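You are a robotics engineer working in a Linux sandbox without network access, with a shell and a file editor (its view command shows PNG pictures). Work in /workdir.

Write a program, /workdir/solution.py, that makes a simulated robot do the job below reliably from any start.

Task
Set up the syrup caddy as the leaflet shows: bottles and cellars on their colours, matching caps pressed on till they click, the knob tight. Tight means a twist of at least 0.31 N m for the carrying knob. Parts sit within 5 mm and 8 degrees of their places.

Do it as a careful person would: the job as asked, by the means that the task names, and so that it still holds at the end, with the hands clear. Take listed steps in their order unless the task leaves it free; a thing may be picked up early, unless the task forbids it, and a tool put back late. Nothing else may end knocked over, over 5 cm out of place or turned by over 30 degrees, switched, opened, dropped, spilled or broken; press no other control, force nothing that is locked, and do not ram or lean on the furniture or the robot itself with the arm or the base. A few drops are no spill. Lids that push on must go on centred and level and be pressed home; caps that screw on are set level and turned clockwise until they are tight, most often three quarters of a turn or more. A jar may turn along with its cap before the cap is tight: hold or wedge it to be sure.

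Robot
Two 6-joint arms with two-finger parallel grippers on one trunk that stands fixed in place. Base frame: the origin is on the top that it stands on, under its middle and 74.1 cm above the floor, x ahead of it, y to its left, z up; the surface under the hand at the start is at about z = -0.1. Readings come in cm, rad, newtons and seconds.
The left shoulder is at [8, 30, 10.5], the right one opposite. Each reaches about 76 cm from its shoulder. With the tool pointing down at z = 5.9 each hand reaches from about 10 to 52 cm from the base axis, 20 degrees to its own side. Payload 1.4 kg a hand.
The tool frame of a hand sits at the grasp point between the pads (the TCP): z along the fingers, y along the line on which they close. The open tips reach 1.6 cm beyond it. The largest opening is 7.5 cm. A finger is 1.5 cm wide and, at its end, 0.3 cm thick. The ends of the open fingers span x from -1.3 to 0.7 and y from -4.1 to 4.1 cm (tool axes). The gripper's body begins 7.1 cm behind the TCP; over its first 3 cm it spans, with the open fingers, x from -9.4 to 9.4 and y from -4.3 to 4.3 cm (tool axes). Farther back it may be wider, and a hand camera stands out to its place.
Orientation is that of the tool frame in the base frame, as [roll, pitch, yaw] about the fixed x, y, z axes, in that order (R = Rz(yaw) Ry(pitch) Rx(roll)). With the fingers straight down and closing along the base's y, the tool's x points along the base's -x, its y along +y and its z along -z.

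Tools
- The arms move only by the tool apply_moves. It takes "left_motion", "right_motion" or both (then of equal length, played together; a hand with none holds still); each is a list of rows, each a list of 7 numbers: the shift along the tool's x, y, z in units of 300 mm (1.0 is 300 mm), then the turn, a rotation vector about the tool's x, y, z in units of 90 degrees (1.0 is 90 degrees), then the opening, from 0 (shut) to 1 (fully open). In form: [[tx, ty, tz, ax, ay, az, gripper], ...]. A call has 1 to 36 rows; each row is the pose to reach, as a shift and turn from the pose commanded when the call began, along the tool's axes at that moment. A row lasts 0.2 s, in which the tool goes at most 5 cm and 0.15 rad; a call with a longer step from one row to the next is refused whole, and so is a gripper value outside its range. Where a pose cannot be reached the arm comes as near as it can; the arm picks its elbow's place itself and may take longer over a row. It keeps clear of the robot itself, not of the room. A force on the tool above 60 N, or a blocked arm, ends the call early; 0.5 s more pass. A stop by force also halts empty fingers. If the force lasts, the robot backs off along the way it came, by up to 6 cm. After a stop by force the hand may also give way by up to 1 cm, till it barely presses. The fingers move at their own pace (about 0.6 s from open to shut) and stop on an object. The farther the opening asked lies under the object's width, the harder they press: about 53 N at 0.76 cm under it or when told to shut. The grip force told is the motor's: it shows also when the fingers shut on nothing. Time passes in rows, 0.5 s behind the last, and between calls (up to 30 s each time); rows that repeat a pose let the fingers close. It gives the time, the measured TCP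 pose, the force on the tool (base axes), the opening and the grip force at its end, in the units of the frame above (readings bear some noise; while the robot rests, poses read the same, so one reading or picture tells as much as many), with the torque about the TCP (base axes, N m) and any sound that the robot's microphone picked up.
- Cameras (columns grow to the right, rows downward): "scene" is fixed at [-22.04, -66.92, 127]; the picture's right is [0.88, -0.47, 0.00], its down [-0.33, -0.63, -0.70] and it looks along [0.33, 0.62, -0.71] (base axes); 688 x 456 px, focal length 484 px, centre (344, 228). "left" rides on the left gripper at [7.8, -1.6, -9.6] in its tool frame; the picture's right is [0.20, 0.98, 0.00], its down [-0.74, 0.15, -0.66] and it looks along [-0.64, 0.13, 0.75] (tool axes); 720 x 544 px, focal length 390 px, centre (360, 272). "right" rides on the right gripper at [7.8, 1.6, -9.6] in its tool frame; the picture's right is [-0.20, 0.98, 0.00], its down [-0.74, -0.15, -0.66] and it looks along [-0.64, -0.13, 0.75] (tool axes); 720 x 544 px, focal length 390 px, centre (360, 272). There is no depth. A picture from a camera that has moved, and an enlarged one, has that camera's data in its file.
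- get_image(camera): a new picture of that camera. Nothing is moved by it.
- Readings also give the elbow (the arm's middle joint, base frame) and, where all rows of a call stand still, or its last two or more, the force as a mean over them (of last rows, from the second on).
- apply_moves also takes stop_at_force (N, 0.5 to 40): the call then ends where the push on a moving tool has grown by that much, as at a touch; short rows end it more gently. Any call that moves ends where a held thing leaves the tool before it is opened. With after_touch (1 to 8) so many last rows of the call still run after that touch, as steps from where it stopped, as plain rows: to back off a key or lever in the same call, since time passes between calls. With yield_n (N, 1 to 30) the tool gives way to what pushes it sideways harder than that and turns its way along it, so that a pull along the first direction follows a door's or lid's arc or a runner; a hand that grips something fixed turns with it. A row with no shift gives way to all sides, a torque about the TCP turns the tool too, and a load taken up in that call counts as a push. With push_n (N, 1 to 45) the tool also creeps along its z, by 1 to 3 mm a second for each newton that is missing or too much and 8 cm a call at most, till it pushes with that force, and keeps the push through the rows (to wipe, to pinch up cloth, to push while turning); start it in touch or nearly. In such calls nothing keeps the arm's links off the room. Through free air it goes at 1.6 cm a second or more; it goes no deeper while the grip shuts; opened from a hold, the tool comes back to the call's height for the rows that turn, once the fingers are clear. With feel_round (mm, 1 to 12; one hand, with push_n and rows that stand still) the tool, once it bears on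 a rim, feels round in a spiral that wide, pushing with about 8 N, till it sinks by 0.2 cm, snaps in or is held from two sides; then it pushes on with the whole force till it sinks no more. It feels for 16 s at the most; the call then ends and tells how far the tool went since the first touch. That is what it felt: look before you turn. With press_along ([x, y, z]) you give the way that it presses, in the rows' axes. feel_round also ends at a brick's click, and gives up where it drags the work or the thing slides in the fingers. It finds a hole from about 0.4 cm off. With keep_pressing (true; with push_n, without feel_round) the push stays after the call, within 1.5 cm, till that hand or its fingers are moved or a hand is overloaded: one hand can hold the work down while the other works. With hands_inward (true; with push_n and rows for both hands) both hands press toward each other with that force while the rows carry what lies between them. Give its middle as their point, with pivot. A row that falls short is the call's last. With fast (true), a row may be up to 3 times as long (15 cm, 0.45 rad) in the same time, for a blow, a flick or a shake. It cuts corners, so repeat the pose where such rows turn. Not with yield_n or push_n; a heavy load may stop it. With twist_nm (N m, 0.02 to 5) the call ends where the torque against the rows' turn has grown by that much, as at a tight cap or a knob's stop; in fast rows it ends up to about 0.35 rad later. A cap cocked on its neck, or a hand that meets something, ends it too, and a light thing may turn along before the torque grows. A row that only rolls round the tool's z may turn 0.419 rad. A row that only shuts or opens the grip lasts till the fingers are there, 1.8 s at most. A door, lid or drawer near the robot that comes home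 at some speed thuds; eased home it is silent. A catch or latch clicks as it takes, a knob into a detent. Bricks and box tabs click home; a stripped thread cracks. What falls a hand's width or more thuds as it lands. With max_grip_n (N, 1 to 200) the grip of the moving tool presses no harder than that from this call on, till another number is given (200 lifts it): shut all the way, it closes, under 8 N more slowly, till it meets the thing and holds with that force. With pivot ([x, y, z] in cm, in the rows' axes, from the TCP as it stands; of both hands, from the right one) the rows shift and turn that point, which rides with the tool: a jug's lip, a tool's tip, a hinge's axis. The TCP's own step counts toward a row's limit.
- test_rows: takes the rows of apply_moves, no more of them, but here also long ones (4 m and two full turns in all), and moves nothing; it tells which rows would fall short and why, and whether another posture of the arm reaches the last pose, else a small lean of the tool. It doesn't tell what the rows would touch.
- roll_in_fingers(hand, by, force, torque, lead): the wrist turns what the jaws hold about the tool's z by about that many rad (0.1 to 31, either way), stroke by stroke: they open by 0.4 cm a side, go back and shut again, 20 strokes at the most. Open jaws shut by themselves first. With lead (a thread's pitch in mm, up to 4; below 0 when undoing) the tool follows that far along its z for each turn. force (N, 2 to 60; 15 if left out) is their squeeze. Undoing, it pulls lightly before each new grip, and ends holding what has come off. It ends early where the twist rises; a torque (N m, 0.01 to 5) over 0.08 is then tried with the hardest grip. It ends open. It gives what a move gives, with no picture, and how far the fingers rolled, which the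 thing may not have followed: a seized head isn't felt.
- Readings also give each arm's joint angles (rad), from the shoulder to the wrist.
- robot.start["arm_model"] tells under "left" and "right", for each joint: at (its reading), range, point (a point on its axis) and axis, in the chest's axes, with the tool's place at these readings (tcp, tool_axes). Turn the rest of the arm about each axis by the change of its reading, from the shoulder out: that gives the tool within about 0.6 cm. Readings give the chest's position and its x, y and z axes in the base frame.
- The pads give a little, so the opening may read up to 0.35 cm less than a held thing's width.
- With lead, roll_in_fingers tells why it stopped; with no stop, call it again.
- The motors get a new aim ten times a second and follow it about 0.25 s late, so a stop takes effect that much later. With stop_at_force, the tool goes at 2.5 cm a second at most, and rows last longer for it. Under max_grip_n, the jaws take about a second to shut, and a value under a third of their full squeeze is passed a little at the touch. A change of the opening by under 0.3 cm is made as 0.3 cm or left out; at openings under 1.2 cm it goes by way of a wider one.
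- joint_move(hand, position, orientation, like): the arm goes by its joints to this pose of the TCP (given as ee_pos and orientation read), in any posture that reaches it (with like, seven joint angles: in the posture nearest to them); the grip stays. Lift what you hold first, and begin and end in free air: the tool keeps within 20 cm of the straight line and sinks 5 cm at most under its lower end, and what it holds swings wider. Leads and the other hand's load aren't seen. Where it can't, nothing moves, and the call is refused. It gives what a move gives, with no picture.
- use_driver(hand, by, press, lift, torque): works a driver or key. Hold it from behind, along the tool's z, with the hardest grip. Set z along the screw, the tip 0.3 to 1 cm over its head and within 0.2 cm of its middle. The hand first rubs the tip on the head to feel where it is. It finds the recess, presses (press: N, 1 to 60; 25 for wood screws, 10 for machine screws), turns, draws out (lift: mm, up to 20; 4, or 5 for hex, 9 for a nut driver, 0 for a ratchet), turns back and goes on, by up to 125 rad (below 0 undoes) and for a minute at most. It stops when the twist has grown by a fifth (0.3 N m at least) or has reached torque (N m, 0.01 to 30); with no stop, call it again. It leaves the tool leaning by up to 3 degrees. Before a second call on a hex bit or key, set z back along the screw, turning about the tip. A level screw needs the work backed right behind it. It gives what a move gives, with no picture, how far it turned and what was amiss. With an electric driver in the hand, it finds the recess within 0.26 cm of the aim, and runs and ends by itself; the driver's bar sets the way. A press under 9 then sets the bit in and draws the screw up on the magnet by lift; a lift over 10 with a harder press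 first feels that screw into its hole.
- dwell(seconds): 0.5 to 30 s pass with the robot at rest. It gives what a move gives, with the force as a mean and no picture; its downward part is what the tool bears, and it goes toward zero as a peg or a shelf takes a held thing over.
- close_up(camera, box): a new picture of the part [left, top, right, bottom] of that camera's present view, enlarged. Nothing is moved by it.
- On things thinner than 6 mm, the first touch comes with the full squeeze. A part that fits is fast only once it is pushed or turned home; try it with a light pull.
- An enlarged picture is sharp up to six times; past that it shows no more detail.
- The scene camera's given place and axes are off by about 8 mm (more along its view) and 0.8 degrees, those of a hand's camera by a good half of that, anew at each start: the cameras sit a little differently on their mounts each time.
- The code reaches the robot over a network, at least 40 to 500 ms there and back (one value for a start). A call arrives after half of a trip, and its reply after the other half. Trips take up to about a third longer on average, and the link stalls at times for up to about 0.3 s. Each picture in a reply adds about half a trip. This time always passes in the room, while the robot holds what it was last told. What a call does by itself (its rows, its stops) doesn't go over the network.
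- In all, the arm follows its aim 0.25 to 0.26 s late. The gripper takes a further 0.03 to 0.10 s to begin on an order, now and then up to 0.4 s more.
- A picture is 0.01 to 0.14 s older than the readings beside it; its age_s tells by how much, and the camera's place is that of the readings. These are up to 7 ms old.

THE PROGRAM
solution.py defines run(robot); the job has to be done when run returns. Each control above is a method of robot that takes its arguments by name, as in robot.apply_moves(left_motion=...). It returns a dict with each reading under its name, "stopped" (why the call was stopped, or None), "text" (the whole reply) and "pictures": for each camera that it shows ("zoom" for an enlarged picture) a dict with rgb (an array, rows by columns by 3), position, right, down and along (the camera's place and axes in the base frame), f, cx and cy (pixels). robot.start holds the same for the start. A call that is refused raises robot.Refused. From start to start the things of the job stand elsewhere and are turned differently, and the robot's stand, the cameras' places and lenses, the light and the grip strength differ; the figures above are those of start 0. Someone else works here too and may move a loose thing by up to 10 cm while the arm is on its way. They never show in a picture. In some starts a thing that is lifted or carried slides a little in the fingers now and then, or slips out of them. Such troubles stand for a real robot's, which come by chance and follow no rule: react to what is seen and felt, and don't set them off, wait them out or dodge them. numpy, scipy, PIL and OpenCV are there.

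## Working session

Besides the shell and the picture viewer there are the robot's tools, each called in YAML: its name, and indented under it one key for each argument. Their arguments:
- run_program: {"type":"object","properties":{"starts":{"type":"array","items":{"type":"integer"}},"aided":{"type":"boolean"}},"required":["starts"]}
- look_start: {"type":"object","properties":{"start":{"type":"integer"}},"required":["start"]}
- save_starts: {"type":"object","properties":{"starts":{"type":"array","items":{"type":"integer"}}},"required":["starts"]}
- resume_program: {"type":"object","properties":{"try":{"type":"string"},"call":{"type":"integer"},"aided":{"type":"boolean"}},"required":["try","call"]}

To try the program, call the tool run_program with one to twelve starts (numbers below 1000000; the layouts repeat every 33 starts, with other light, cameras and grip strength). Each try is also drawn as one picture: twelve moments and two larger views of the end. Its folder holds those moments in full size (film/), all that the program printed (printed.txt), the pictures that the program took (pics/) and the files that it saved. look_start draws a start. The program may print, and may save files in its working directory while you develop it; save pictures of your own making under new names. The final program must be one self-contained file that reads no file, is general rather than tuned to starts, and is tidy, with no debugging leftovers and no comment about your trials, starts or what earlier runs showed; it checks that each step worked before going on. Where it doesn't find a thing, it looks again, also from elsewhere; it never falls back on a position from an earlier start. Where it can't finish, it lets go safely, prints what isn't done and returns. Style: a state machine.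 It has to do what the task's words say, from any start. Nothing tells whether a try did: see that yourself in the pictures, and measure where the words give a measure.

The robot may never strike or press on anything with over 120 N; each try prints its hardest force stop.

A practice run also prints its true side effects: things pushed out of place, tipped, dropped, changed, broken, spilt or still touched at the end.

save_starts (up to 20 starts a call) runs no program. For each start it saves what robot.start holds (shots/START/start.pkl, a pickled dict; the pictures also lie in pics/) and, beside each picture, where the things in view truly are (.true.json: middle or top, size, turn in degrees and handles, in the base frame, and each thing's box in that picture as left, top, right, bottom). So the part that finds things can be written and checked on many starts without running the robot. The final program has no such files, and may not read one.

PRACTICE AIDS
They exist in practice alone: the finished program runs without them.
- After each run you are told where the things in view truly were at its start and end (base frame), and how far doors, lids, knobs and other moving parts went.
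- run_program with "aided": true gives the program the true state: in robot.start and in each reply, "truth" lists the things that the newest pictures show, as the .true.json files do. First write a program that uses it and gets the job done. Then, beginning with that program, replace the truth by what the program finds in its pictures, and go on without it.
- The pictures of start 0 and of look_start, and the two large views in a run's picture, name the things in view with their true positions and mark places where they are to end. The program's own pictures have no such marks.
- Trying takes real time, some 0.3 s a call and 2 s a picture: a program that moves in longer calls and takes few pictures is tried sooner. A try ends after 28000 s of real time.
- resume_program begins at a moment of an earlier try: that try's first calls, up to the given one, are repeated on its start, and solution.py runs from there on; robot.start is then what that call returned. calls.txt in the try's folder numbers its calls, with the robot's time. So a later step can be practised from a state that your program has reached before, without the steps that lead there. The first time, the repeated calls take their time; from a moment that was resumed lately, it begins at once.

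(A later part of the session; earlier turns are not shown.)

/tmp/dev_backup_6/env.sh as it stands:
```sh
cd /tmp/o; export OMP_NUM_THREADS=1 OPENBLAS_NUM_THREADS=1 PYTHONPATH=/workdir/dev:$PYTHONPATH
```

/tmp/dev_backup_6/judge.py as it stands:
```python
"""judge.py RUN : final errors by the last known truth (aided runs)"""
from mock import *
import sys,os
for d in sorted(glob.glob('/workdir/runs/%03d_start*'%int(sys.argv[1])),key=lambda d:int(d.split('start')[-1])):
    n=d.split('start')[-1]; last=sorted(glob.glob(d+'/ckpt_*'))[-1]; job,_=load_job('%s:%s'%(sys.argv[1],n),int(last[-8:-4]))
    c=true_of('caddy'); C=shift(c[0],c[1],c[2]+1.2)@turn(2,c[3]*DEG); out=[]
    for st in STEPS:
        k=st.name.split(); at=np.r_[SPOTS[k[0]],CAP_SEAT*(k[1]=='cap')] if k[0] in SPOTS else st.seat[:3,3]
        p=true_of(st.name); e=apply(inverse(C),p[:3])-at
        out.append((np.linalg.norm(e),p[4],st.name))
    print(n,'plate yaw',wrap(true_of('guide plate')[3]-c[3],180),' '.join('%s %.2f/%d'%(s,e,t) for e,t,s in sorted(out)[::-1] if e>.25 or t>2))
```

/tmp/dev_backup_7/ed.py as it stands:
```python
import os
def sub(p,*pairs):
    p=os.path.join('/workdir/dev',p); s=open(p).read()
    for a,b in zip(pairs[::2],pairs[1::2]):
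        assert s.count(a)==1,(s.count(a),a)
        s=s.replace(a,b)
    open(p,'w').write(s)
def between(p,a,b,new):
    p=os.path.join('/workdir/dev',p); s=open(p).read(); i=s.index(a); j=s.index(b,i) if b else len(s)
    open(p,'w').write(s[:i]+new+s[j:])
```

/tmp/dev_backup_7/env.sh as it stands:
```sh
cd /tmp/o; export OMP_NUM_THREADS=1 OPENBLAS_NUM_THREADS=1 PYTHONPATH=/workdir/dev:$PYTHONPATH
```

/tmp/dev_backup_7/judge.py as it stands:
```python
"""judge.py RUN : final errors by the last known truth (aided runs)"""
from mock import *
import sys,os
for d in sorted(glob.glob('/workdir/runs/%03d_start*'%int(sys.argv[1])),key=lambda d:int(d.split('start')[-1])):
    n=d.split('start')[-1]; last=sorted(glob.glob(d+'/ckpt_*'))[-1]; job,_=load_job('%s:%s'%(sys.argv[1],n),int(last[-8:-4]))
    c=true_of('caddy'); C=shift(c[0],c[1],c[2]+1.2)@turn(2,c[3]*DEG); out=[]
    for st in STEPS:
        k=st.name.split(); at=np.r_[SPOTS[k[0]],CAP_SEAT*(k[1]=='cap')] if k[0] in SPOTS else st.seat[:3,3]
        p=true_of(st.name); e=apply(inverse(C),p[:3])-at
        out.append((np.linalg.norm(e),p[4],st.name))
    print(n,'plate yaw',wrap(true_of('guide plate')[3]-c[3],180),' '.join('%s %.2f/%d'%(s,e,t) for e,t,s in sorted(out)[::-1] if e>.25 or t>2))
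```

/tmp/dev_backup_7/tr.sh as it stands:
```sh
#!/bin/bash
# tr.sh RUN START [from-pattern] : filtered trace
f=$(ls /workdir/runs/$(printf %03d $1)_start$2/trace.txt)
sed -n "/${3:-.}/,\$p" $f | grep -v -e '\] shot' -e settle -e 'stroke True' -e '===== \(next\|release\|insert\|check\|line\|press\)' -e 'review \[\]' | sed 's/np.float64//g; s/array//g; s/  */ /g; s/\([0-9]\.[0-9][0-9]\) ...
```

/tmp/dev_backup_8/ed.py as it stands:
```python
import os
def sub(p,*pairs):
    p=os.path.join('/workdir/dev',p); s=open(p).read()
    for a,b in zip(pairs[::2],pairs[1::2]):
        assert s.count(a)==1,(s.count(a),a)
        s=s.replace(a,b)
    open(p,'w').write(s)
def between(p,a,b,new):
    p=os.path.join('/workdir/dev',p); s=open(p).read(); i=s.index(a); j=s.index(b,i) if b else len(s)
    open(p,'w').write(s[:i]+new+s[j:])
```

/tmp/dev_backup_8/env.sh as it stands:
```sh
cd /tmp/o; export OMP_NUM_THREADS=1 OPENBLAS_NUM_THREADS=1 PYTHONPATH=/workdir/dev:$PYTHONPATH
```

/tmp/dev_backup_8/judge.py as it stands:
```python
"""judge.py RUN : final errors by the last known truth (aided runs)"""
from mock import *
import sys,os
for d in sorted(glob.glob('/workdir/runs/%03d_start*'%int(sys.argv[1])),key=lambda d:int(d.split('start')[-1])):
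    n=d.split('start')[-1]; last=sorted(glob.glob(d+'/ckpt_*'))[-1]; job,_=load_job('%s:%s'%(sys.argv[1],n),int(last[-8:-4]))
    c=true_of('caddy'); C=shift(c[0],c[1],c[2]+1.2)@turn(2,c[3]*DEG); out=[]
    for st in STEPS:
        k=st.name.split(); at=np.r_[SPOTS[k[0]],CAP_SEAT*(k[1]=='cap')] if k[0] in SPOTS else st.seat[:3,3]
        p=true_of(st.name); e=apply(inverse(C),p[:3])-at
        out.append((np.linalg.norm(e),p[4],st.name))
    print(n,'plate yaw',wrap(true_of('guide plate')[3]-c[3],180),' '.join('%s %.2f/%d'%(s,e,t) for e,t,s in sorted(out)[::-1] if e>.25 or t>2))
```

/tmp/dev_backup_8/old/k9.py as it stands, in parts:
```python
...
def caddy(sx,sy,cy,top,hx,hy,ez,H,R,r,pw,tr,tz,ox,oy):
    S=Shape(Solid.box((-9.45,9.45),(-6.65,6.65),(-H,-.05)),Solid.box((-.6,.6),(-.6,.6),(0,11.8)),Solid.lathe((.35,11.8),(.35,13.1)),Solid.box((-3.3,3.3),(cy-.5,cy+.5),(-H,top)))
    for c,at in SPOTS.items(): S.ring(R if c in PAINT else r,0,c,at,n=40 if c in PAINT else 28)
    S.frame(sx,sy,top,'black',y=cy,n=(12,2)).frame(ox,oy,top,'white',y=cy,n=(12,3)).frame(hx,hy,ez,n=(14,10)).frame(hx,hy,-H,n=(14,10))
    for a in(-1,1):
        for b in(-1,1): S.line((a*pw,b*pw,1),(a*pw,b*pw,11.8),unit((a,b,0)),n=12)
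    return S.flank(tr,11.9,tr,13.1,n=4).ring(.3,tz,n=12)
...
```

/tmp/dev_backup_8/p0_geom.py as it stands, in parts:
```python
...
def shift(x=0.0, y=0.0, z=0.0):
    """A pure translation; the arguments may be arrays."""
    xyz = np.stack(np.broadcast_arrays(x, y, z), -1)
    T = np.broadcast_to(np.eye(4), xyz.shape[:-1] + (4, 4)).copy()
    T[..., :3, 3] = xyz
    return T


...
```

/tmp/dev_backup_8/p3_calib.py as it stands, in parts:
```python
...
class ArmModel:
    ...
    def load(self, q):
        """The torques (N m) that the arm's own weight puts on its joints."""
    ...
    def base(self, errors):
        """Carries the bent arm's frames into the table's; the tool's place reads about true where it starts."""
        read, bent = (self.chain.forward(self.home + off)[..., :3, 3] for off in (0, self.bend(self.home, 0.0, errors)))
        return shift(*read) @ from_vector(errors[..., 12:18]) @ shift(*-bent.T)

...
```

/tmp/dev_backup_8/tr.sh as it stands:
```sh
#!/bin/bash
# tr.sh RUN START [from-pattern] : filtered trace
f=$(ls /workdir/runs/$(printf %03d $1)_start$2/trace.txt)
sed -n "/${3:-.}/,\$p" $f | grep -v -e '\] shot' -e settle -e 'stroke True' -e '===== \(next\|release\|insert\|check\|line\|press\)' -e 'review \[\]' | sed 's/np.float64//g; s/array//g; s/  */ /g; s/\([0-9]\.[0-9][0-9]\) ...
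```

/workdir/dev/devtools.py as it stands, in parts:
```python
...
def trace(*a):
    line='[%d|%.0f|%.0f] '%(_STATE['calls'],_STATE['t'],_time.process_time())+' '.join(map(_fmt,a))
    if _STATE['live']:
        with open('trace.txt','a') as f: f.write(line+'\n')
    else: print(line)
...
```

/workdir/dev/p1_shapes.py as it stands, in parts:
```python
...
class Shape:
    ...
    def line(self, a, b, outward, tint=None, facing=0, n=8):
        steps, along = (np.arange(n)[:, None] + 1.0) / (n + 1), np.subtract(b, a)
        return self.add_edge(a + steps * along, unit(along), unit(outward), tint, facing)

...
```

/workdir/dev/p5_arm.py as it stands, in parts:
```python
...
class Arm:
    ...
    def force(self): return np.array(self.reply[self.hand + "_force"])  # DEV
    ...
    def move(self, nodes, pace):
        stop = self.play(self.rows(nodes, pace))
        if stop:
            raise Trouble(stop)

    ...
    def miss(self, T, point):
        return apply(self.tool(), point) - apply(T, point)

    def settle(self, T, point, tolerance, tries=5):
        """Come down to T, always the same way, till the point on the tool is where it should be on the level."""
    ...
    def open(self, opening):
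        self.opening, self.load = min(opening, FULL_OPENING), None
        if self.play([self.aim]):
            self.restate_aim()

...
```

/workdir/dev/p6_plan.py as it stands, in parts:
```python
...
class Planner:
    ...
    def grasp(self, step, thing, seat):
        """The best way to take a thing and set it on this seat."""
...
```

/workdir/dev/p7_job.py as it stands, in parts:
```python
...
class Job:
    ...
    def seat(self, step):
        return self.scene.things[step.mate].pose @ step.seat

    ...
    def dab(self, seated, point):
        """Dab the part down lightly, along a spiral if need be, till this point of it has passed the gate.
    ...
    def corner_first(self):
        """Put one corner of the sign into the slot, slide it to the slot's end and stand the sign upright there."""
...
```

```bash
cp -r /workdir/dev /tmp/dev_backup_9; . /workdir/dev/env.sh; cat stat1.py; echo ------; cat stat2.py; echo -----; cat /workdir/dev/mock.py; python - <<'E'
import pickle,glob
f=sorted(glob.glob('/workdir/runs/048_*/shot_*.pkl'))[-1]
d=pickle.load(open(f,'rb'))
for k in ('syrup caddy base','guide plate','apple syrup bottle','small salt cellar'): print(d['truth'][k])
E
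```

```text
from mock import *
builtins.trace=lambda *a:None
E=collections.defaultdict(list)
for R in (37,41,46,47):
  for d in sorted(glob.glob('/workdir/runs/%03d_start*'%R)):
    n=d.split('start')[-1]; last=sorted(glob.glob(d+'/ckpt_*'))[-1]; job,_=load_job('%s:%s'%(R,n),int(last[-8:-4]))
    if len(job.undone())>1 or n=='100': continue
    c=true_of('caddy'); C=shift(c[0],c[1],c[2]+1.2)@turn(2,c[3]*DEG); S=job.scene; out=[]
    E['knob'].append(apply(inverse(C),true_of('knob')[:3])[:2]); E['plate'].append(apply(inverse(C),true_of('guide plate')[:3])[:2])
    for k,at in SPOTS.items():
        nm=k+(' bottle' if k in PAINT else ' cellar'); e=apply(inverse(C),true_of(nm)[:3])[:2]-at; E[k].append(e)
        m=(inverse(S.caddy.pose)@S.things[nm].pose@shift(z=6))[:2,3]-at; E['est '+k].append(m); out.append('%.2f/%.2f'%(np.hypot(*e),np.hypot(*m)))
    print(n,'plate true %.0f est %.1f'%(wrap(true_of('guide plate')[3]-c[3],180),yaw_of(inverse(S.caddy.pose)@S.plate.pose)/DEG),*out)
for k,v in E.items(): print(k,np.mean(v,0),np.std(v,0))
------
from mock import *
import re
builtins.trace=lambda *a:None
for R in (37,41,46):
  for d in sorted(glob.glob('/workdir/runs/%03d_start*'%R)):
    n=d.split('start')[-1]; out=[]; txt=open(d+'/trace.txt').read()
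    for tag in ('pick black cellar','pick long spacer','screw knob','tighten knob','pick green bottle','pick green cap','report'):
        m=re.search(r'\[(\d+)\|[^\]]*\] ===== '+tag,txt)
        if not m: continue
        job,_=load_job('%s:%s'%(R,n),int(m[1])); S=job.scene
        out.append('%2.0f/%4.1f'%(wrap(true_of('guide plate')[3]-true_of('caddy')[3],180),yaw_of(inverse(S.caddy.pose)@S.plate.pose)/DEG))
    print(n,*out,sep=' | ')
-----
"""Offline helpers: a kinematic stand-in for the robot, and loading of saved shots."""
import devtools,builtins,pickle,glob,time
builtins.STOP='-'
from p7_job import *
import p7_job
from common import *
from devtools import NAMES
builtins.checkpoint=lambda job,label: None
class Mock:
    class Refused(Exception): pass
    def __init__(s,n):
        s.start=start(n); s.cmd={h:read_pose(s.start,h) for h in HANDS}; s.r={k:v for k,v in s.start.items() if k!='pictures'}; s.r['text']=''; s.rows=0; s.calls=0
        s.mount={h:inverse(s.cmd[h])@camera_pose(s.start['pictures'][h]) for h in HANDS}; s.held={h:0 for h in HANDS}
    def reply(s):
        for h in HANDS:
            s.r[h+'_ee_pos']=s.cmd[h][:3,3].tolist(); s.r[h+'_orientation']=Rotation.from_matrix(s.cmd[h][:3,:3]).as_euler('xyz').tolist()
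        s.calls+=1; s.r['t']=s.rows*.2+s.calls*.65; return dict(s.r)
    def apply_moves(s,**kw):
        for h in HANDS:
            if h+'_motion' in kw:
                R=np.array(kw[h+'_motion']); assert 1<=len(R)<=36; T=s.cmd[h]@from_vector(R[:,:6]*Arm.ROW_UNITS); A=np.concatenate([s.cmd[h][None],T]); D=to_vector(inverse(A[:-1])@A[1:])
                assert np.linalg.norm(D[:,:3],axis=1).max()<5 and np.linalg.norm(D[:,3:],axis=1).max()<.15,(np.linalg.norm(D[:,3:],axis=1).max())
                s.cmd[h]=T[-1]; s.rows+=len(R); s.r[h+'_gripper_width']=max(R[-1,6]*7.5,s.held[h])
        return s.reply()
    def joint_move(s,hand,position,orientation,like): 
        s.cmd[hand]=read_pose({hand+'_ee_pos':position,hand+'_orientation':orientation},hand); return s.reply()
    def get_image(s,camera):
        C=s.cmd[camera]@s.mount[camera]
        return {'pictures':{camera:dict(s.start['pictures'][camera],position=C[:3,3],right=C[:3,0],down=C[:3,1],along=C[:3,2])}}
def oracle(job,n):
    devtools._STATE['truth']=truth(n)
    for name,t in job.scene.things.items():
        p=true_of(name)
        if p is not None: t.rests_at(shift(p[0],p[1],t.rest)@turn(2,p[3]*DEG),.1,1)
def rundir(run):
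    a,_,b=str(run).partition(':'); return glob.glob('/workdir/runs/%03d_start%s'%(int(a),b or '*'))[0]
def load_job(run,call):
    return devtools.restore(open('%s/ckpt_%04d.pkl'%(rundir(run),call),'rb').read(),None,vars(p7_job))
def load_raw(run,n):
    d=pickle.load(open('%s/shot_%03d.pkl'%(rundir(run),n),'rb')); d['pic']['rgb']=cv2.imdecode(d['pic']['rgb'],1); return d
def load_shot(run,n,scene):
    d=load_raw(run,n); s=Shot(d['pic'],scene.calibration.models[d['hand']],d['aim'],d['width']); s.raw=d; devtools._STATE['truth']=d['truth']; return s
def draw(shot,items,scale=2,blockers=None):
    im=cv2.resize(shot.view.rgb[...,::-1].copy(),None,fx=scale,fy=scale,interpolation=cv2.INTER_CUBIC)
    for shape,pose,col,bl in items:
        rows=shot.view.outline(shape,pose,bl)
        for u in (shot.view.project(apply(pose,rows[:,:3]))+.5)*scale-.5: cv2.circle(im,tuple(np.round(u*16).astype(int)),18,col,-1,cv2.LINE_AA,4)
    return im
def draw_scene(shot,scene,scale=2,extra=()):
    U=inverse(shot.camera()@shot.slip)
    return draw(shot,[(t.shape,U@t.pose,(255,0,255),scene.blockers(shot,[t],[(e[0],e[1],0) for e in extra])) for t in scene.resting()]+[(e[0],e[1],(0,255,255),[shot.own_hand()]) for e in extra],scale)
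{'name': 'syrup caddy base', 'centre': [21.1, 12.6, 6.5], 'size': [19.0, 15.2, 14.5], 'yaw': -173.0, 'tilt': 0, 'foot_top_z': [-0.8, 13.7]}
{'name': 'guide plate', 'centre': [21.0, 13.4, 4.6], 'size': [18.4, 12.6, 3.2], 'yaw': 5.0, 'tilt': 0, 'foot_top_z': [3.0, 6.2]}
{'name': 'apple syrup bottle', 'centre': [15.4, 10.0, 5.2], 'size': [4.6, 4.6, 9.6], 'yaw': 147.0, 'tilt': 0, 'foot_top_z': [0.4, 10.0]}
{'name': 'small salt cellar', 'centre': [20.6, 17.4, 4.1], 'size': [3.0, 3.0, 7.4], 'yaw': 95.0, 'tilt': 0, 'foot_top_z': [0.4, 7.8]}
```

```bash
. /workdir/dev/env.sh; python stat1.py; grep -n "to spot" /workdir/runs/048_*/trace.txt; /workdir/dev/tr.sh 48 170 | sed -n 1,70p
```

```text
102 plate true 0 est -0.3 0.20/0.19 0.15/0.05 0.16/0.10 0.28/0.15 0.10/0.15 0.17/0.09
103 plate true -1 est -0.7 0.20/0.16 0.23/0.33 0.08/0.07 0.16/0.02 0.12/0.02 0.13/0.13
105 plate true 0 est -0.3 0.22/0.30 0.08/0.12 0.27/0.13 0.19/0.08 0.16/0.14 0.23/0.22
106 plate true 0 est -0.5 0.20/0.14 0.31/0.18 0.12/0.14 0.12/0.17 0.15/0.07 0.21/0.26
108 plate true -1 est -0.8 0.32/0.34 0.21/0.20 0.21/0.11 0.09/0.07 0.17/0.17 0.32/0.20
111 plate true -2 est -1.5 0.20/0.19 0.41/0.27 0.38/0.31 0.30/0.24 0.25/0.28 0.22/0.25
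113 plate true 0 est 0.1 0.15/0.20 0.28/0.20 0.09/0.16 0.02/0.12 0.12/0.05 0.25/0.23
116 plate true -1 est -0.4 0.19/0.23 0.20/0.19 0.19/0.17 0.11/0.16 0.07/0.06 0.07/0.14
117 plate true 0 est 0.2 0.27/0.20 0.14/0.15 0.20/0.27 0.29/0.22 0.21/0.12 0.23/0.25
118 plate true -1 est -0.7 0.19/0.11 0.29/0.29 0.30/0.23 0.23/0.21 0.13/0.19 0.21/0.20
132 plate true -1 est -0.4 0.30/0.33 0.33/0.31 0.08/0.08 0.34/0.25 0.16/0.11 0.23/0.20
133 plate true 0 est -0.3 0.15/0.19 0.17/0.69 0.21/0.37 0.18/0.49 0.15/0.17 0.20/0.21
134 plate true 0 est -0.4 0.23/0.15 0.13/0.18 0.16/0.08 0.19/0.17 0.15/0.14 0.13/0.14
137 plate true -2 est -1.3 0.43/0.31 0.34/0.29 0.37/0.25 0.33/0.35 0.29/0.21 0.07/0.16
140 plate true 0 est -1.4 0.24/0.06 0.22/0.21 0.05/0.02 0.24/0.14 0.31/0.27 0.30/0.27
142 plate true 0 est 0.4 0.32/0.20 0.14/0.11 0.13/0.32 0.21/0.01 0.19/0.19 0.21/0.04
143 plate true -1 est -0.3 0.21/0.13 0.11/0.08 0.07/0.10 0.03/0.01 0.11/0.11 0.18/0.17
145 plate true -1 est -0.4 0.34/0.23 0.13/0.10 0.24/0.16 0.19/0.19 0.24/0.19 0.10/0.14
147 plate true -2 est -2.0 0.51/0.32 0.25/0.11 0.43/0.37 0.22/0.24 0.30/0.20 0.28/0.34
148 plate true -1 est -1.0 0.21/0.15 0.15/0.25 0.18/0.21 0.31/0.28 0.18/0.24 0.14/0.12
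151 plate true 0 est -0.6 0.20/0.15 0.09/0.15 0.10/0.13 0.03/0.10 0.15/0.17 0.11/0.19
169 plate true 0 est 0.2 0.11/0.11 0.09/0.15 0.21/0.21 0.09/0.06 0.11/0.16 0.21/0.18
170 plate true -2 est -2.1 0.47/0.48 0.34/0.25 0.40/0.39 0.42/0.41 0.30/0.24 0.09/0.20
171 plate true 0 est -0.2 0.06/0.06 0.11/0.10 0.30/0.18 0.19/0.18 0.17/0.19 0.20/0.18
172 plate true 0 est -0.1 0.17/0.17 0.12/0.14 0.03/0.26 0.08/0.01 0.22/0.23 0.13/0.02
174 plate true 0 est 0.5 0.28/0.32 0.17/0.25 0.16/0.37 0.24/0.35 0.19/0.20 0.12/0.11
175 plate true 0 est -0.6 0.32/0.47 0.16/0.18 0.14/0.13 0.02/0.12 0.16/0.21 0.26/0.30
177 plate true -1 est -0.2 0.32/0.25 0.20/0.22 0.22/0.17 0.10/0.16 0.14/0.09 0.10/0.07
179 plate true -2 est -1.5 0.23/0.14 0.28/0.26 0.20/0.31 0.20/0.07 0.22/0.17 0.14/1.32
182 plate true -1 est -2.1 0.28/0.31 0.24/0.30 0.14/0.11 0.13/0.30 0.26/0.20 0.17/0.39
183 plate true 0 est 0.1 0.26/0.16 0.20/0.19 0.23/0.25 0.15/0.17 0.10/0.11 0.10/0.13
184 plate true -1 est -1.1 0.39/0.40 0.02/0.18 0.16/0.22 0.26/0.05 0.19/0.14 0.21/0.23
168 plate true 0 est -0.0 0.18/0.27 0.25/0.15 0.24/0.13 0.23/0.12 0.20/0.06 0.20/0.26
knob [ 0.   -0.03] [0.04 0.04]
plate [ 0.01 -0.03] [0.04 0.05]
green [-0.03 -0.16] [0.12 0.18]
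est green [-0.04 -0.14] [0.12 0.16]
blue [0.13 0.03] [0.12 0.13]
est blue [0.08 0.04] [0.15 0.15]
red [-0.06 -0.02] [0.14 0.16]
est red [-0.03 -0.03] [0.12 0.18]
yellow [0.04 0.09] [0.09 0.16]
est yellow [-0.01  0.06] [0.12 0.16]
black [ 0.06 -0.05] [0.12 0.12]
est black [ 0.04 -0.02] [0.11 0.12]
white [-0.05 -0.04] [0.11 0.14]
est white [-0.1  0. ] [0.19 0.22]
25:[459|1072|5] to spot [ 0.13 -0.19]
58:[479|1118|9] to spot [0.07 0.16]
91:[497|1158|14] to spot [-0.08 -0.25]
124:[514|1193|18] to spot [-0.12  0.07]
[444|1033|1] ===== pick green bottle
[444|1033|3] grasp left rank 0 score -0.33 tilt 12 take -0.02 set -0.27 slide 0.0 False
[447|1043|3] hover (102, 0.89) [ 0.03 0.01 -0.02 0. 0. 0. ]
[450|1050|3] gripped 4.52 4.60 25.60 [-0.05 0.06 -0.1 ]
[453|1060|4] in hand (92, 0.89, ([ 0.04, 0.08, -0.1 , -0.25, -0.27, 0.04])) (92, 0.88, ([ 0.04, 0.08, -0.1 , -0.28, -0.26, 0.02])) [ 15.4 10.1 4.5 147. 1. ]
[453|1060|4] follow (215, 0.91, ([ 0.03, 0.07, 0.01, -0.08, 0.06, -0.01])) (214, 0.91, ([ 0.03, 0.07, 0.01, -0.07, 0.06, -0.02]))
[455|1063|5] in hand (92, 0.89, ([ 0. , 0. , -0. , -0.05, -0.02, 0.06])) (92, 0.88, ([ 0. , 0. , -0. , -0.04, -0.01, -0.02])) [ 15.3 9.9 4.3 147. 1. ]
[455|1063|5] follow (207, 0.91, ([ 0.01, 0.03, 0. , -0.06, 0. , -0.02])) (207, 0.91, ([ 0.01, 0.03, 0. , -0.06, -0. , -0.02]))
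[459|1072|5] peck 0 [0. 0.] [ 0.06 -0.01 0.39] [ 0.01 -0.01 -0.49] [-0.5 0.5 -1.1]
[459|1072|5] to spot [ 0.13 -0.19]
[460|1074|5] down 0.00 [-0.08 0.02 0.14] [ 0. -0.9 1.9]
[463|1077|6] follow (299, 0.7, ([-0.01, -0.01, -0.01, -0.07, 0.02, 0.09])) (299, 0.69, ([-0.01, -0.01, -0.01, -0.07, 0.02, 0.13]))
[463|1077|6] check (102, 0.62, 6) [-0.02 -0.02 0.04] 0.73 [ 15.4 10. 0.4 147. 0. ] [ 21. 13.39 -0.8 -173. 0. ]
[463|1077|6] ===== pick blue bottle
[463|1077|7] grasp left rank 0 score -0.18 tilt 8 take -0.09 set -0.05 slide 0.0 False
[466|1089|7] hover (102, 0.86) [-0.05 -0.02 -0.07 0. -0. 0. ]
[469|1096|7] gripped 4.45 4.60 25.80 [-0.14 0.06 -0.07]
[472|1104|8] in hand (93, 0.9, ([ 0.03, 0.14, -0.09, -0.26, -0.24, -0.02])) (91, 0.85, ([ 0.02, 0.14, -0.07, -0.35, -0.15, -0.01])) [ 27.3 11.2 4.3 -168. 1. ]
[472|1104|8] follow (274, 0.88, ([ 0.02, 0. , 0.02, 0.1 , -0.06, -0.02])) (274, 0.88, ([ 0.02, 0. , 0.02, 0.11, -0.07, -0.02]))
[475|1109|9] in hand (94, 0.9, ([ 0. , -0. , -0. , -0.04, 0. , 0. ])) (94, 0.86, ([ 0. , -0. , -0. , -0.04, 0. , 0. ])) [ 27. 10.8 4.4 -169. 0. ]
[475|1109|9] follow (305, 0.95, ([-0.03, 0. , 0.02, 0.03, -0.02, -0.1 ])) (305, 0.95, ([-0.03, 0. , 0.02, 0.03, -0.02, -0.12]))
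[479|1118|9] peck 0 [0. 0.] [-0.06 0.12 0.35] [-0.03 -0. -0.55] [-0.2 0.2 -0.3]
[479|1118|9] to spot [0.07 0.16]
[480|1120|9] down 0.00 [-0.11 -0.21 0.18] [0.1 0. 0.7]
[483|1123|10] follow (385, 0.85, ([-0.01, -0.04, 0. , 0.01, -0.09, -0.08])) (385, 0.84, ([-0.01, -0.05, 0. , -0. , -0.09, -0.13]))
[483|1123|10] check (100, 0.9, 6) [0.02 0.07 0.09] 0.81 [ 27.1 10.8 0.4 -168. 0. ] [ 21. 13.39 -0.8 -173. 0. ]
[483|1123|10] ===== pick red bottle
[483|1123|12] grasp left rank 0 score -0.77 tilt 32 take -0.01 set -0.37 slide 0.0 False
[485|1130|12] hover (102, 0.96) [-0.01 -0. -0.01 -0. -0. -0. ]
[488|1138|12] gripped 4.33 4.60 25.90 [ 0.02 0.01 -0.13]
[491|1146|13] in hand (92, 0.82, ([-0.12, 0.02, -0. , 0.42, 1.31, 0. ])) (92, 0.83, ([-0.11, 0.02, 0.01, 0.44, 1.63, -0.03])) [ 14.6 16.2 4.4 -138. 1. ]
[491|1146|13] follow (273, 0.65, ([ 0.04, 0.07, 0.06, -0.05, 0.04, 0. ])) (278, 0.67, ([ 0.04, 0.08, 0.06, 0.04, 0.07, -0.03]))
[493|1149|14] in hand (92, 0.79, ([ 0.02, -0. , -0.01, -0.03, 0.1 , 0. ])) (92, 0.79, ([ 0. , -0. , 0. , 0.02, 0.26, -0.02])) [ 14.5 16. 4.4 -139. 1. ]
[493|1149|14] follow (270, 0.79, ([-0.07, -0.02, 0.04, -0.04, 0.04, 0.05])) (270, 0.81, ([-0.08, -0.02, 0.04, -0.06, 0.11, 0.16]))
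[493|1149|14] review [('knob', 52, 0.58)] 265 0.71
[497|1158|14] peck 0 [0. 0.] [0.06 0.03 0.42] [ 0.03 0.02 -0.59] [-0.7 -1.6 0.2]
[497|1158|14] to spot [-0.08 -0.25]
[498|1160|14] down 0.00 [-0.02 -0.01 0.04] [ 1.5 -0.4 1. ]
[501|1163|15] follow (574, 0.68, ([-0. , -0.08, -0.12, -0.48, -0.04, 0. ])) (575, 0.66, ([ 0.01, -0.11, -0.12, -0.8 , -0.15, 0.25]))
[501|1163|15] check (104, 0.94, 10) [-0.02 0.17 0.05] 0.50 [ 14.6 15.9 0.4 -139. 0. ] [ 21. 13.39 -0.8 -173. 0. ]
[501|1163|15] ===== pick yellow bottle
[501|1163|16] grasp left rank 0 score -0.26 tilt 12 take -0.00 set -0.22 slide 0.0 False
[503|1170|17] hover (102, 0.83) [-0.03 0.03 -0. -0. -0. -0. ]
[506|1177|17] gripped 4.48 4.60 31.10 [-0.04 -0.14 -0.16]
[509|1182|17] in hand (91, 1.04, ([-0.02, -0.11, -0.11, -0.25, -0.11, -0.02])) (93, 1.02, ([-0.02, -0.11, -0.11, -0.24, -0.15, 0.02])) [ 26.7 16.8 4.3 -26. 1. ]
[509|1182|17] follow (231, 0.6, ([ 0.11, 0.08, 0.09, 0.1 , 0.05, -0.29])) (229, 0.6, ([ 0.16, -0.04, 0.04, -0. , -0.03, -1.64]))
[509|1182|17] SLID
[510|1182|18] in hand (92, 1.03, ([ 0. , -0. , -0. , 0.03, -0.01, 0. ])) (92, 1.01, ([ 0. , -0. , -0. , 0.03, 0. , 0. ])) [ 26.7 16.8 4.3 -26. 1. ]
[510|1182|18] follow (230, 0.9, ([ 0.01, -0. , 0.01, -0.04, -0.01, 0.04])) (230, 0.9, ([ 0.01, -0. , 0.01, -0.04, -0.01, 0.05]))
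[514|1193|18] peck 0 [0. 0.] [ 0.02 -0.08 0.36] [ 0.01 0.03 -0.47] [ 0.4 -0.3 0.4]
[514|1193|18] to spot [-0.12 0.07]
[515|1195|18] down 0.00 [0.11 0.04 0.22] [ 0.1 -0.3 0.8]
[518|1198|19] follow (330, 0.81, ([-0.03, -0.05, 0.01, 0.12, -0.09, 0.22])) (331, 0.81, ([-0.03, -0.04, 0.01, 0.13, -0.1 , 0.28]))
[518|1198|19] check (102, 0.86, 7) [ 0.01 -0.03 0.03] 0.31 [ 26.6 16.9 0.4 -27. 0. ] [ 21. 13.39 -0.8 -173. 0. ]
[518|1198|19] ===== pick green cap
```

```bash
cd /workdir/dev; python - <<'E'
from ed import *
between('p7_job.py','    def insert(self):','        trace("down"','''    def seek_spot(self, foot, lag):
        """The plate has play on the post: keep to the side of its hole that is nearest to the spot on the base.

        Gives the height that the part has got down to, and by how much the joints trail their aim there."""
        arm, step = self.arm, self.step
        to_spot = (self.scene.caddy.pose @ step.seat - self.seat(step))[:2, 3]
        trace("to spot", to_spot)  # DEV
        if step.mate != "guide plate" or np.linalg.norm(to_spot) < 0.12:
            return step.gate - 0.6, lag
        self.target = shift(*np.clip(to_spot, -0.2, 0.2)) @ self.target
        arm.move(arm.line(self.target, step.gate - 0.6, 0.5) + lag, 0.8)
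        arm.settle(shift(z=0.5) @ self.target, foot, 0.06, 2)
        trace("at spot", arm.miss(self.target, foot), arm.force())  # DEV
        return 0.5, arm.lag()

    def insert(self):
        """Get the part through its gate and lower it."""
        arm, step, foot = self.arm, self.step, self.arm.load_pose[:3, 3]
        aside, lag = self.corner_first() if step.name == "sign" else self.dab(self.target, foot)
        self.target = aside @ self.target
        height, lag = self.seek_spot(foot, lag)
        arm.move(arm.line(self.target, height, self.grasp.slide) + lag, 0.8)
''')
E
sed -n '/def seek_spot/,/def fastening/p' p7_job.py; python build.py dev "stop=green cap" resume 46:170 444; grep -h "===== pick green bottle" ../runs/041_start147/trace.txt ../runs/041_start137/trace.txt
```

```text
    def seek_spot(self, foot, lag):
        """The plate has play on the post: keep to the side of its hole that is nearest to the spot on the base.

        Gives the height that the part has got down to, and by how much the joints trail their aim there."""
        arm, step = self.arm, self.step
        to_spot = (self.scene.caddy.pose @ step.seat - self.seat(step))[:2, 3]
        trace("to spot", to_spot)  # DEV
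        if step.mate != "guide plate" or np.linalg.norm(to_spot) < 0.12:
            return step.gate - 0.6, lag
        self.target = shift(*np.clip(to_spot, -0.2, 0.2)) @ self.target
        arm.move(arm.line(self.target, step.gate - 0.6, 0.5) + lag, 0.8)
        arm.settle(shift(z=0.5) @ self.target, foot, 0.06, 2)
        trace("at spot", arm.miss(self.target, foot), arm.force())  # DEV
        return 0.5, arm.lag()

    def insert(self):
        """Get the part through its gate and lower it."""
        arm, step, foot = self.arm, self.step, self.arm.load_pose[:3, 3]
        aside, lag = self.corner_first() if step.name == "sign" else self.dab(self.target, foot)
        self.target = aside @ self.target
        height, lag = self.seek_spot(foot, lag)
        arm.move(arm.line(self.target, height, self.grasp.slide) + lag, 0.8)
        trace("down", self.grasp.slide, arm.miss(self.target, foot), arm.force())  # DEV
        height = max(arm.miss(self.target, foot)[2], 0.0)
        if height > min(self.grasp.slide + 1.8, step.gate - 0.6) and not step.finish:
            raise Trouble("the %s jams on its way in" % step.name)
        self.thing.rests_at(shift(z=height * bool(step.finish)) @ self.seat(step), 0.1, 1.5, (0.1, 0.7))
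        self.thing.placed, self.thing.fastened, arm.load = True, False, None
        return self.fastening()

    def fastening(self):
try 046_start170 call 444
2463 lines
[425|929|71] ===== pick green bottle
[411|801|67] ===== pick green bottle
```

resume_program:
  try: "046_start170"
  call: 444
  aided: true

```text
start 170: the program ran to its end; ended at 1210 s after 80 calls; force stops 0; side effects: none; picture: runs/049_start170/film.png
truly, at the start (base frame, cm): syrup caddy base middle [21.0, 12.6, 6.5], turned -173.0 degrees; maple syrup bottle middle [35.8, 31.8, 4.4], turned -76.0 degrees; cherry syrup bottle middle [32.3, 45.4, 4.4], turned -76.0 degrees; blueberry syrup bottle middle [34.0, 38.6, 4.4], turned -76.0 degrees; apple syrup bottle middle [27.1, 40.4, 4.4], turned -76.0 degrees; small salt cellar middle [14.3, 34.2, 3.3], turned 89.0 degrees; small pepper cellar middle [22.7, 29.7, 3.3], turned 41.0 degrees; guide plate middle [39.7, -4.3, 2.1], turned -79.0 degrees; short spacer middle [26.9, -6.9, 0.9], turned 54.0 degrees; long spacer middle [29.8, -12.5, 2.7], turned -159.0 degrees; hotcake sign middle [28.3, -19.2, 3.4], turned -76.0 degrees; yellow pour cap middle [18.5, 44.1, 1.3], turned 134.0 degrees; blue pour cap middle [12.3, 42.4, 1.3], turned -101.0 degrees; green pour cap middle [19.7, 37.0, 1.3], turned -54.0 degrees; carrying knob middle [34.1, -21.5, 1.6], turned 26.0 degrees; red napkin middle [13.4, 61.2, 0.7], its own corners [[9.1, 63.0, -0.7], [7.4, 53.7, 0.6], [15.1, 46.8, -0.6], [22.6, 71.6, -0.7]], 37% lying open
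truly, at the end (base frame, cm): syrup caddy base middle [21.1, 12.6, 6.5], turned -173.0 degrees; maple syrup bottle middle [26.7, 16.9, 5.2], turned -25.0 degrees; cherry syrup bottle middle [14.6, 16.0, 5.2], turned -139.0 degrees; blueberry syrup bottle middle [27.2, 11.0, 5.2], turned -168.0 degrees; apple syrup bottle middle [15.3, 9.8, 5.2], turned 147.0 degrees; small salt cellar middle [20.6, 17.4, 4.1], turned 95.0 degrees; guide plate middle [21.0, 13.4, 4.6], turned 5.0 degrees; long spacer middle [20.9, 13.4, 9.3], turned -158.0 degrees; hotcake sign middle [28.3, -19.2, 3.4], turned -76.0 degrees; yellow pour cap middle [18.5, 44.1, 1.3], turned 134.0 degrees; red pour cap middle [16.9, 24.7, 1.3], turned -73.0 degrees; blue pour cap middle [12.3, 42.4, 1.3], turned -101.0 degrees; green pour cap middle [19.7, 37.0, 1.3], turned -54.0 degrees; carrying knob middle [21.0, 13.4, 14.3], turned 94.0 degrees; grey drying tray middle [25.3, 36.4, -0.2], turned -76.0 degrees; teal t-shirt middle [35.9, -37.5, 1.4], its own corners (two of the hem, then the upper outer ends) [[32.4, -33.2, -0.5], [36.6, -37.7, -0.6], [30.7, -42.2, -0.7], [46.0, -30.4, -0.6]], the middle of its top edge [40.4, -41.0, -0.6], 22% lying open
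```

```bash
. /workdir/dev/env.sh; python /workdir/dev/judge.py 49 | sed 's/[a-z]* cap [0-9./]*//g'; grep -A7 "to spot" /workdir/runs/049_start170/trace.txt | grep -e spot -e settle -e down | cut -c1-170
```

```text
170 plate yaw -2.0    sign 25.76/0  yellow bottle 0.33/0 black cellar 0.30/0 red bottle 0.27/0
[460|1074|4] to spot [ 0.13 -0.19]
[461|1075|4]    settle [ 0.01 -0.02  0.03] [-0.08  0.05  0.19 -0.15 -0.11  0.07]
[461|1075|4] at spot [ 0.01 -0.02  0.53] [ 0.3  0.6 -0.2]
[462|1077|4] down 0.00 [-0.03 -0.01  0.14] [-0.2  0.1  2. ]
[480|1119|8] to spot [0.07 0.18]
[481|1121|8]    settle [ 0.01 -0.06  0.1 ] [ 0.16  0.29  0.24 -0.53  0.09  0.13]
[482|1123|8]    settle [ 0.11 -0.03 -0.07] [-0.06  0.13  0.22 -0.23 -0.15 -0.22]
[483|1124|8] at spot [0.11 0.01 0.51] [-0.1  0.9 -0.1]
[484|1126|8] down 0.00 [-0.06  0.01  0.14] [ 0.6 -0.5  3. ]
[501|1165|13] to spot [-0.07 -0.23]
[502|1167|13]    settle [ 0.14 -0.09  0.01] [-0.26  0.58  0.08 -0.46 -0.27 -0.41]
[503|1169|13]    settle [ 0.05 -0.09 -0.1 ] [-0.3  -0.36  0.22 -0.09 -0.25 -0.2 ]
[504|1171|13] at spot [0.02 0.08 0.51] [ 0.8  1.  -1.6]
[505|1172|13] down 0.00 [0.04 0.1  0.06] [ 0.3  0.2 -0.3]
[520|1204|18] to spot [-0.07  0.06]
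[521|1205|18] down 0.00 [ 0.18 -0.01  0.11] [ 0.3 -0.9 -0.4]
```

```bash
cd /workdir/dev; python build.py dev; ls /workdir/runs | sed 's/.*start//' | sort -n | uniq | awk '{printf "%s(%d) ", $1, $1%33}'; df -h /workdir | tail -1; du -sh /workdir/runs
```

```text
2462 lines
0(0) 1(1) 2(2) 3(3) 4(4) 5(5) 6(6) 7(7) 8(8) 9(9) 10(10) 11(11) 12(12) 13(13) 14(14) 15(15) 16(16) 17(17) 18(18) 19(19) 36(3) 38(5) 39(6) 47(14) 49(16) 51(18) 66(0) 68(2) 74(8) 76(10) 77(11) 78(12) 79(13) 81(15) 100(1) 102(3) 103(4) 105(6) 106(7) 108(9) 111(12) 113(14) 114(15) 116(17) 117(18) 118(19) 132(0) 133(1) 134(2) 137(5) 140(8) 142(10) 143(11) 145(13) 147(15) 148(16) 150(18) 151(19) 168(3) 169(4) 170(5) 171(6) 172(7) 174(9) 175(10) 177(12) 179(14) 182(17) 183(18) 184(19) /dev/vda        252G   25G   57G  31% /
23G	/workdir/runs
```

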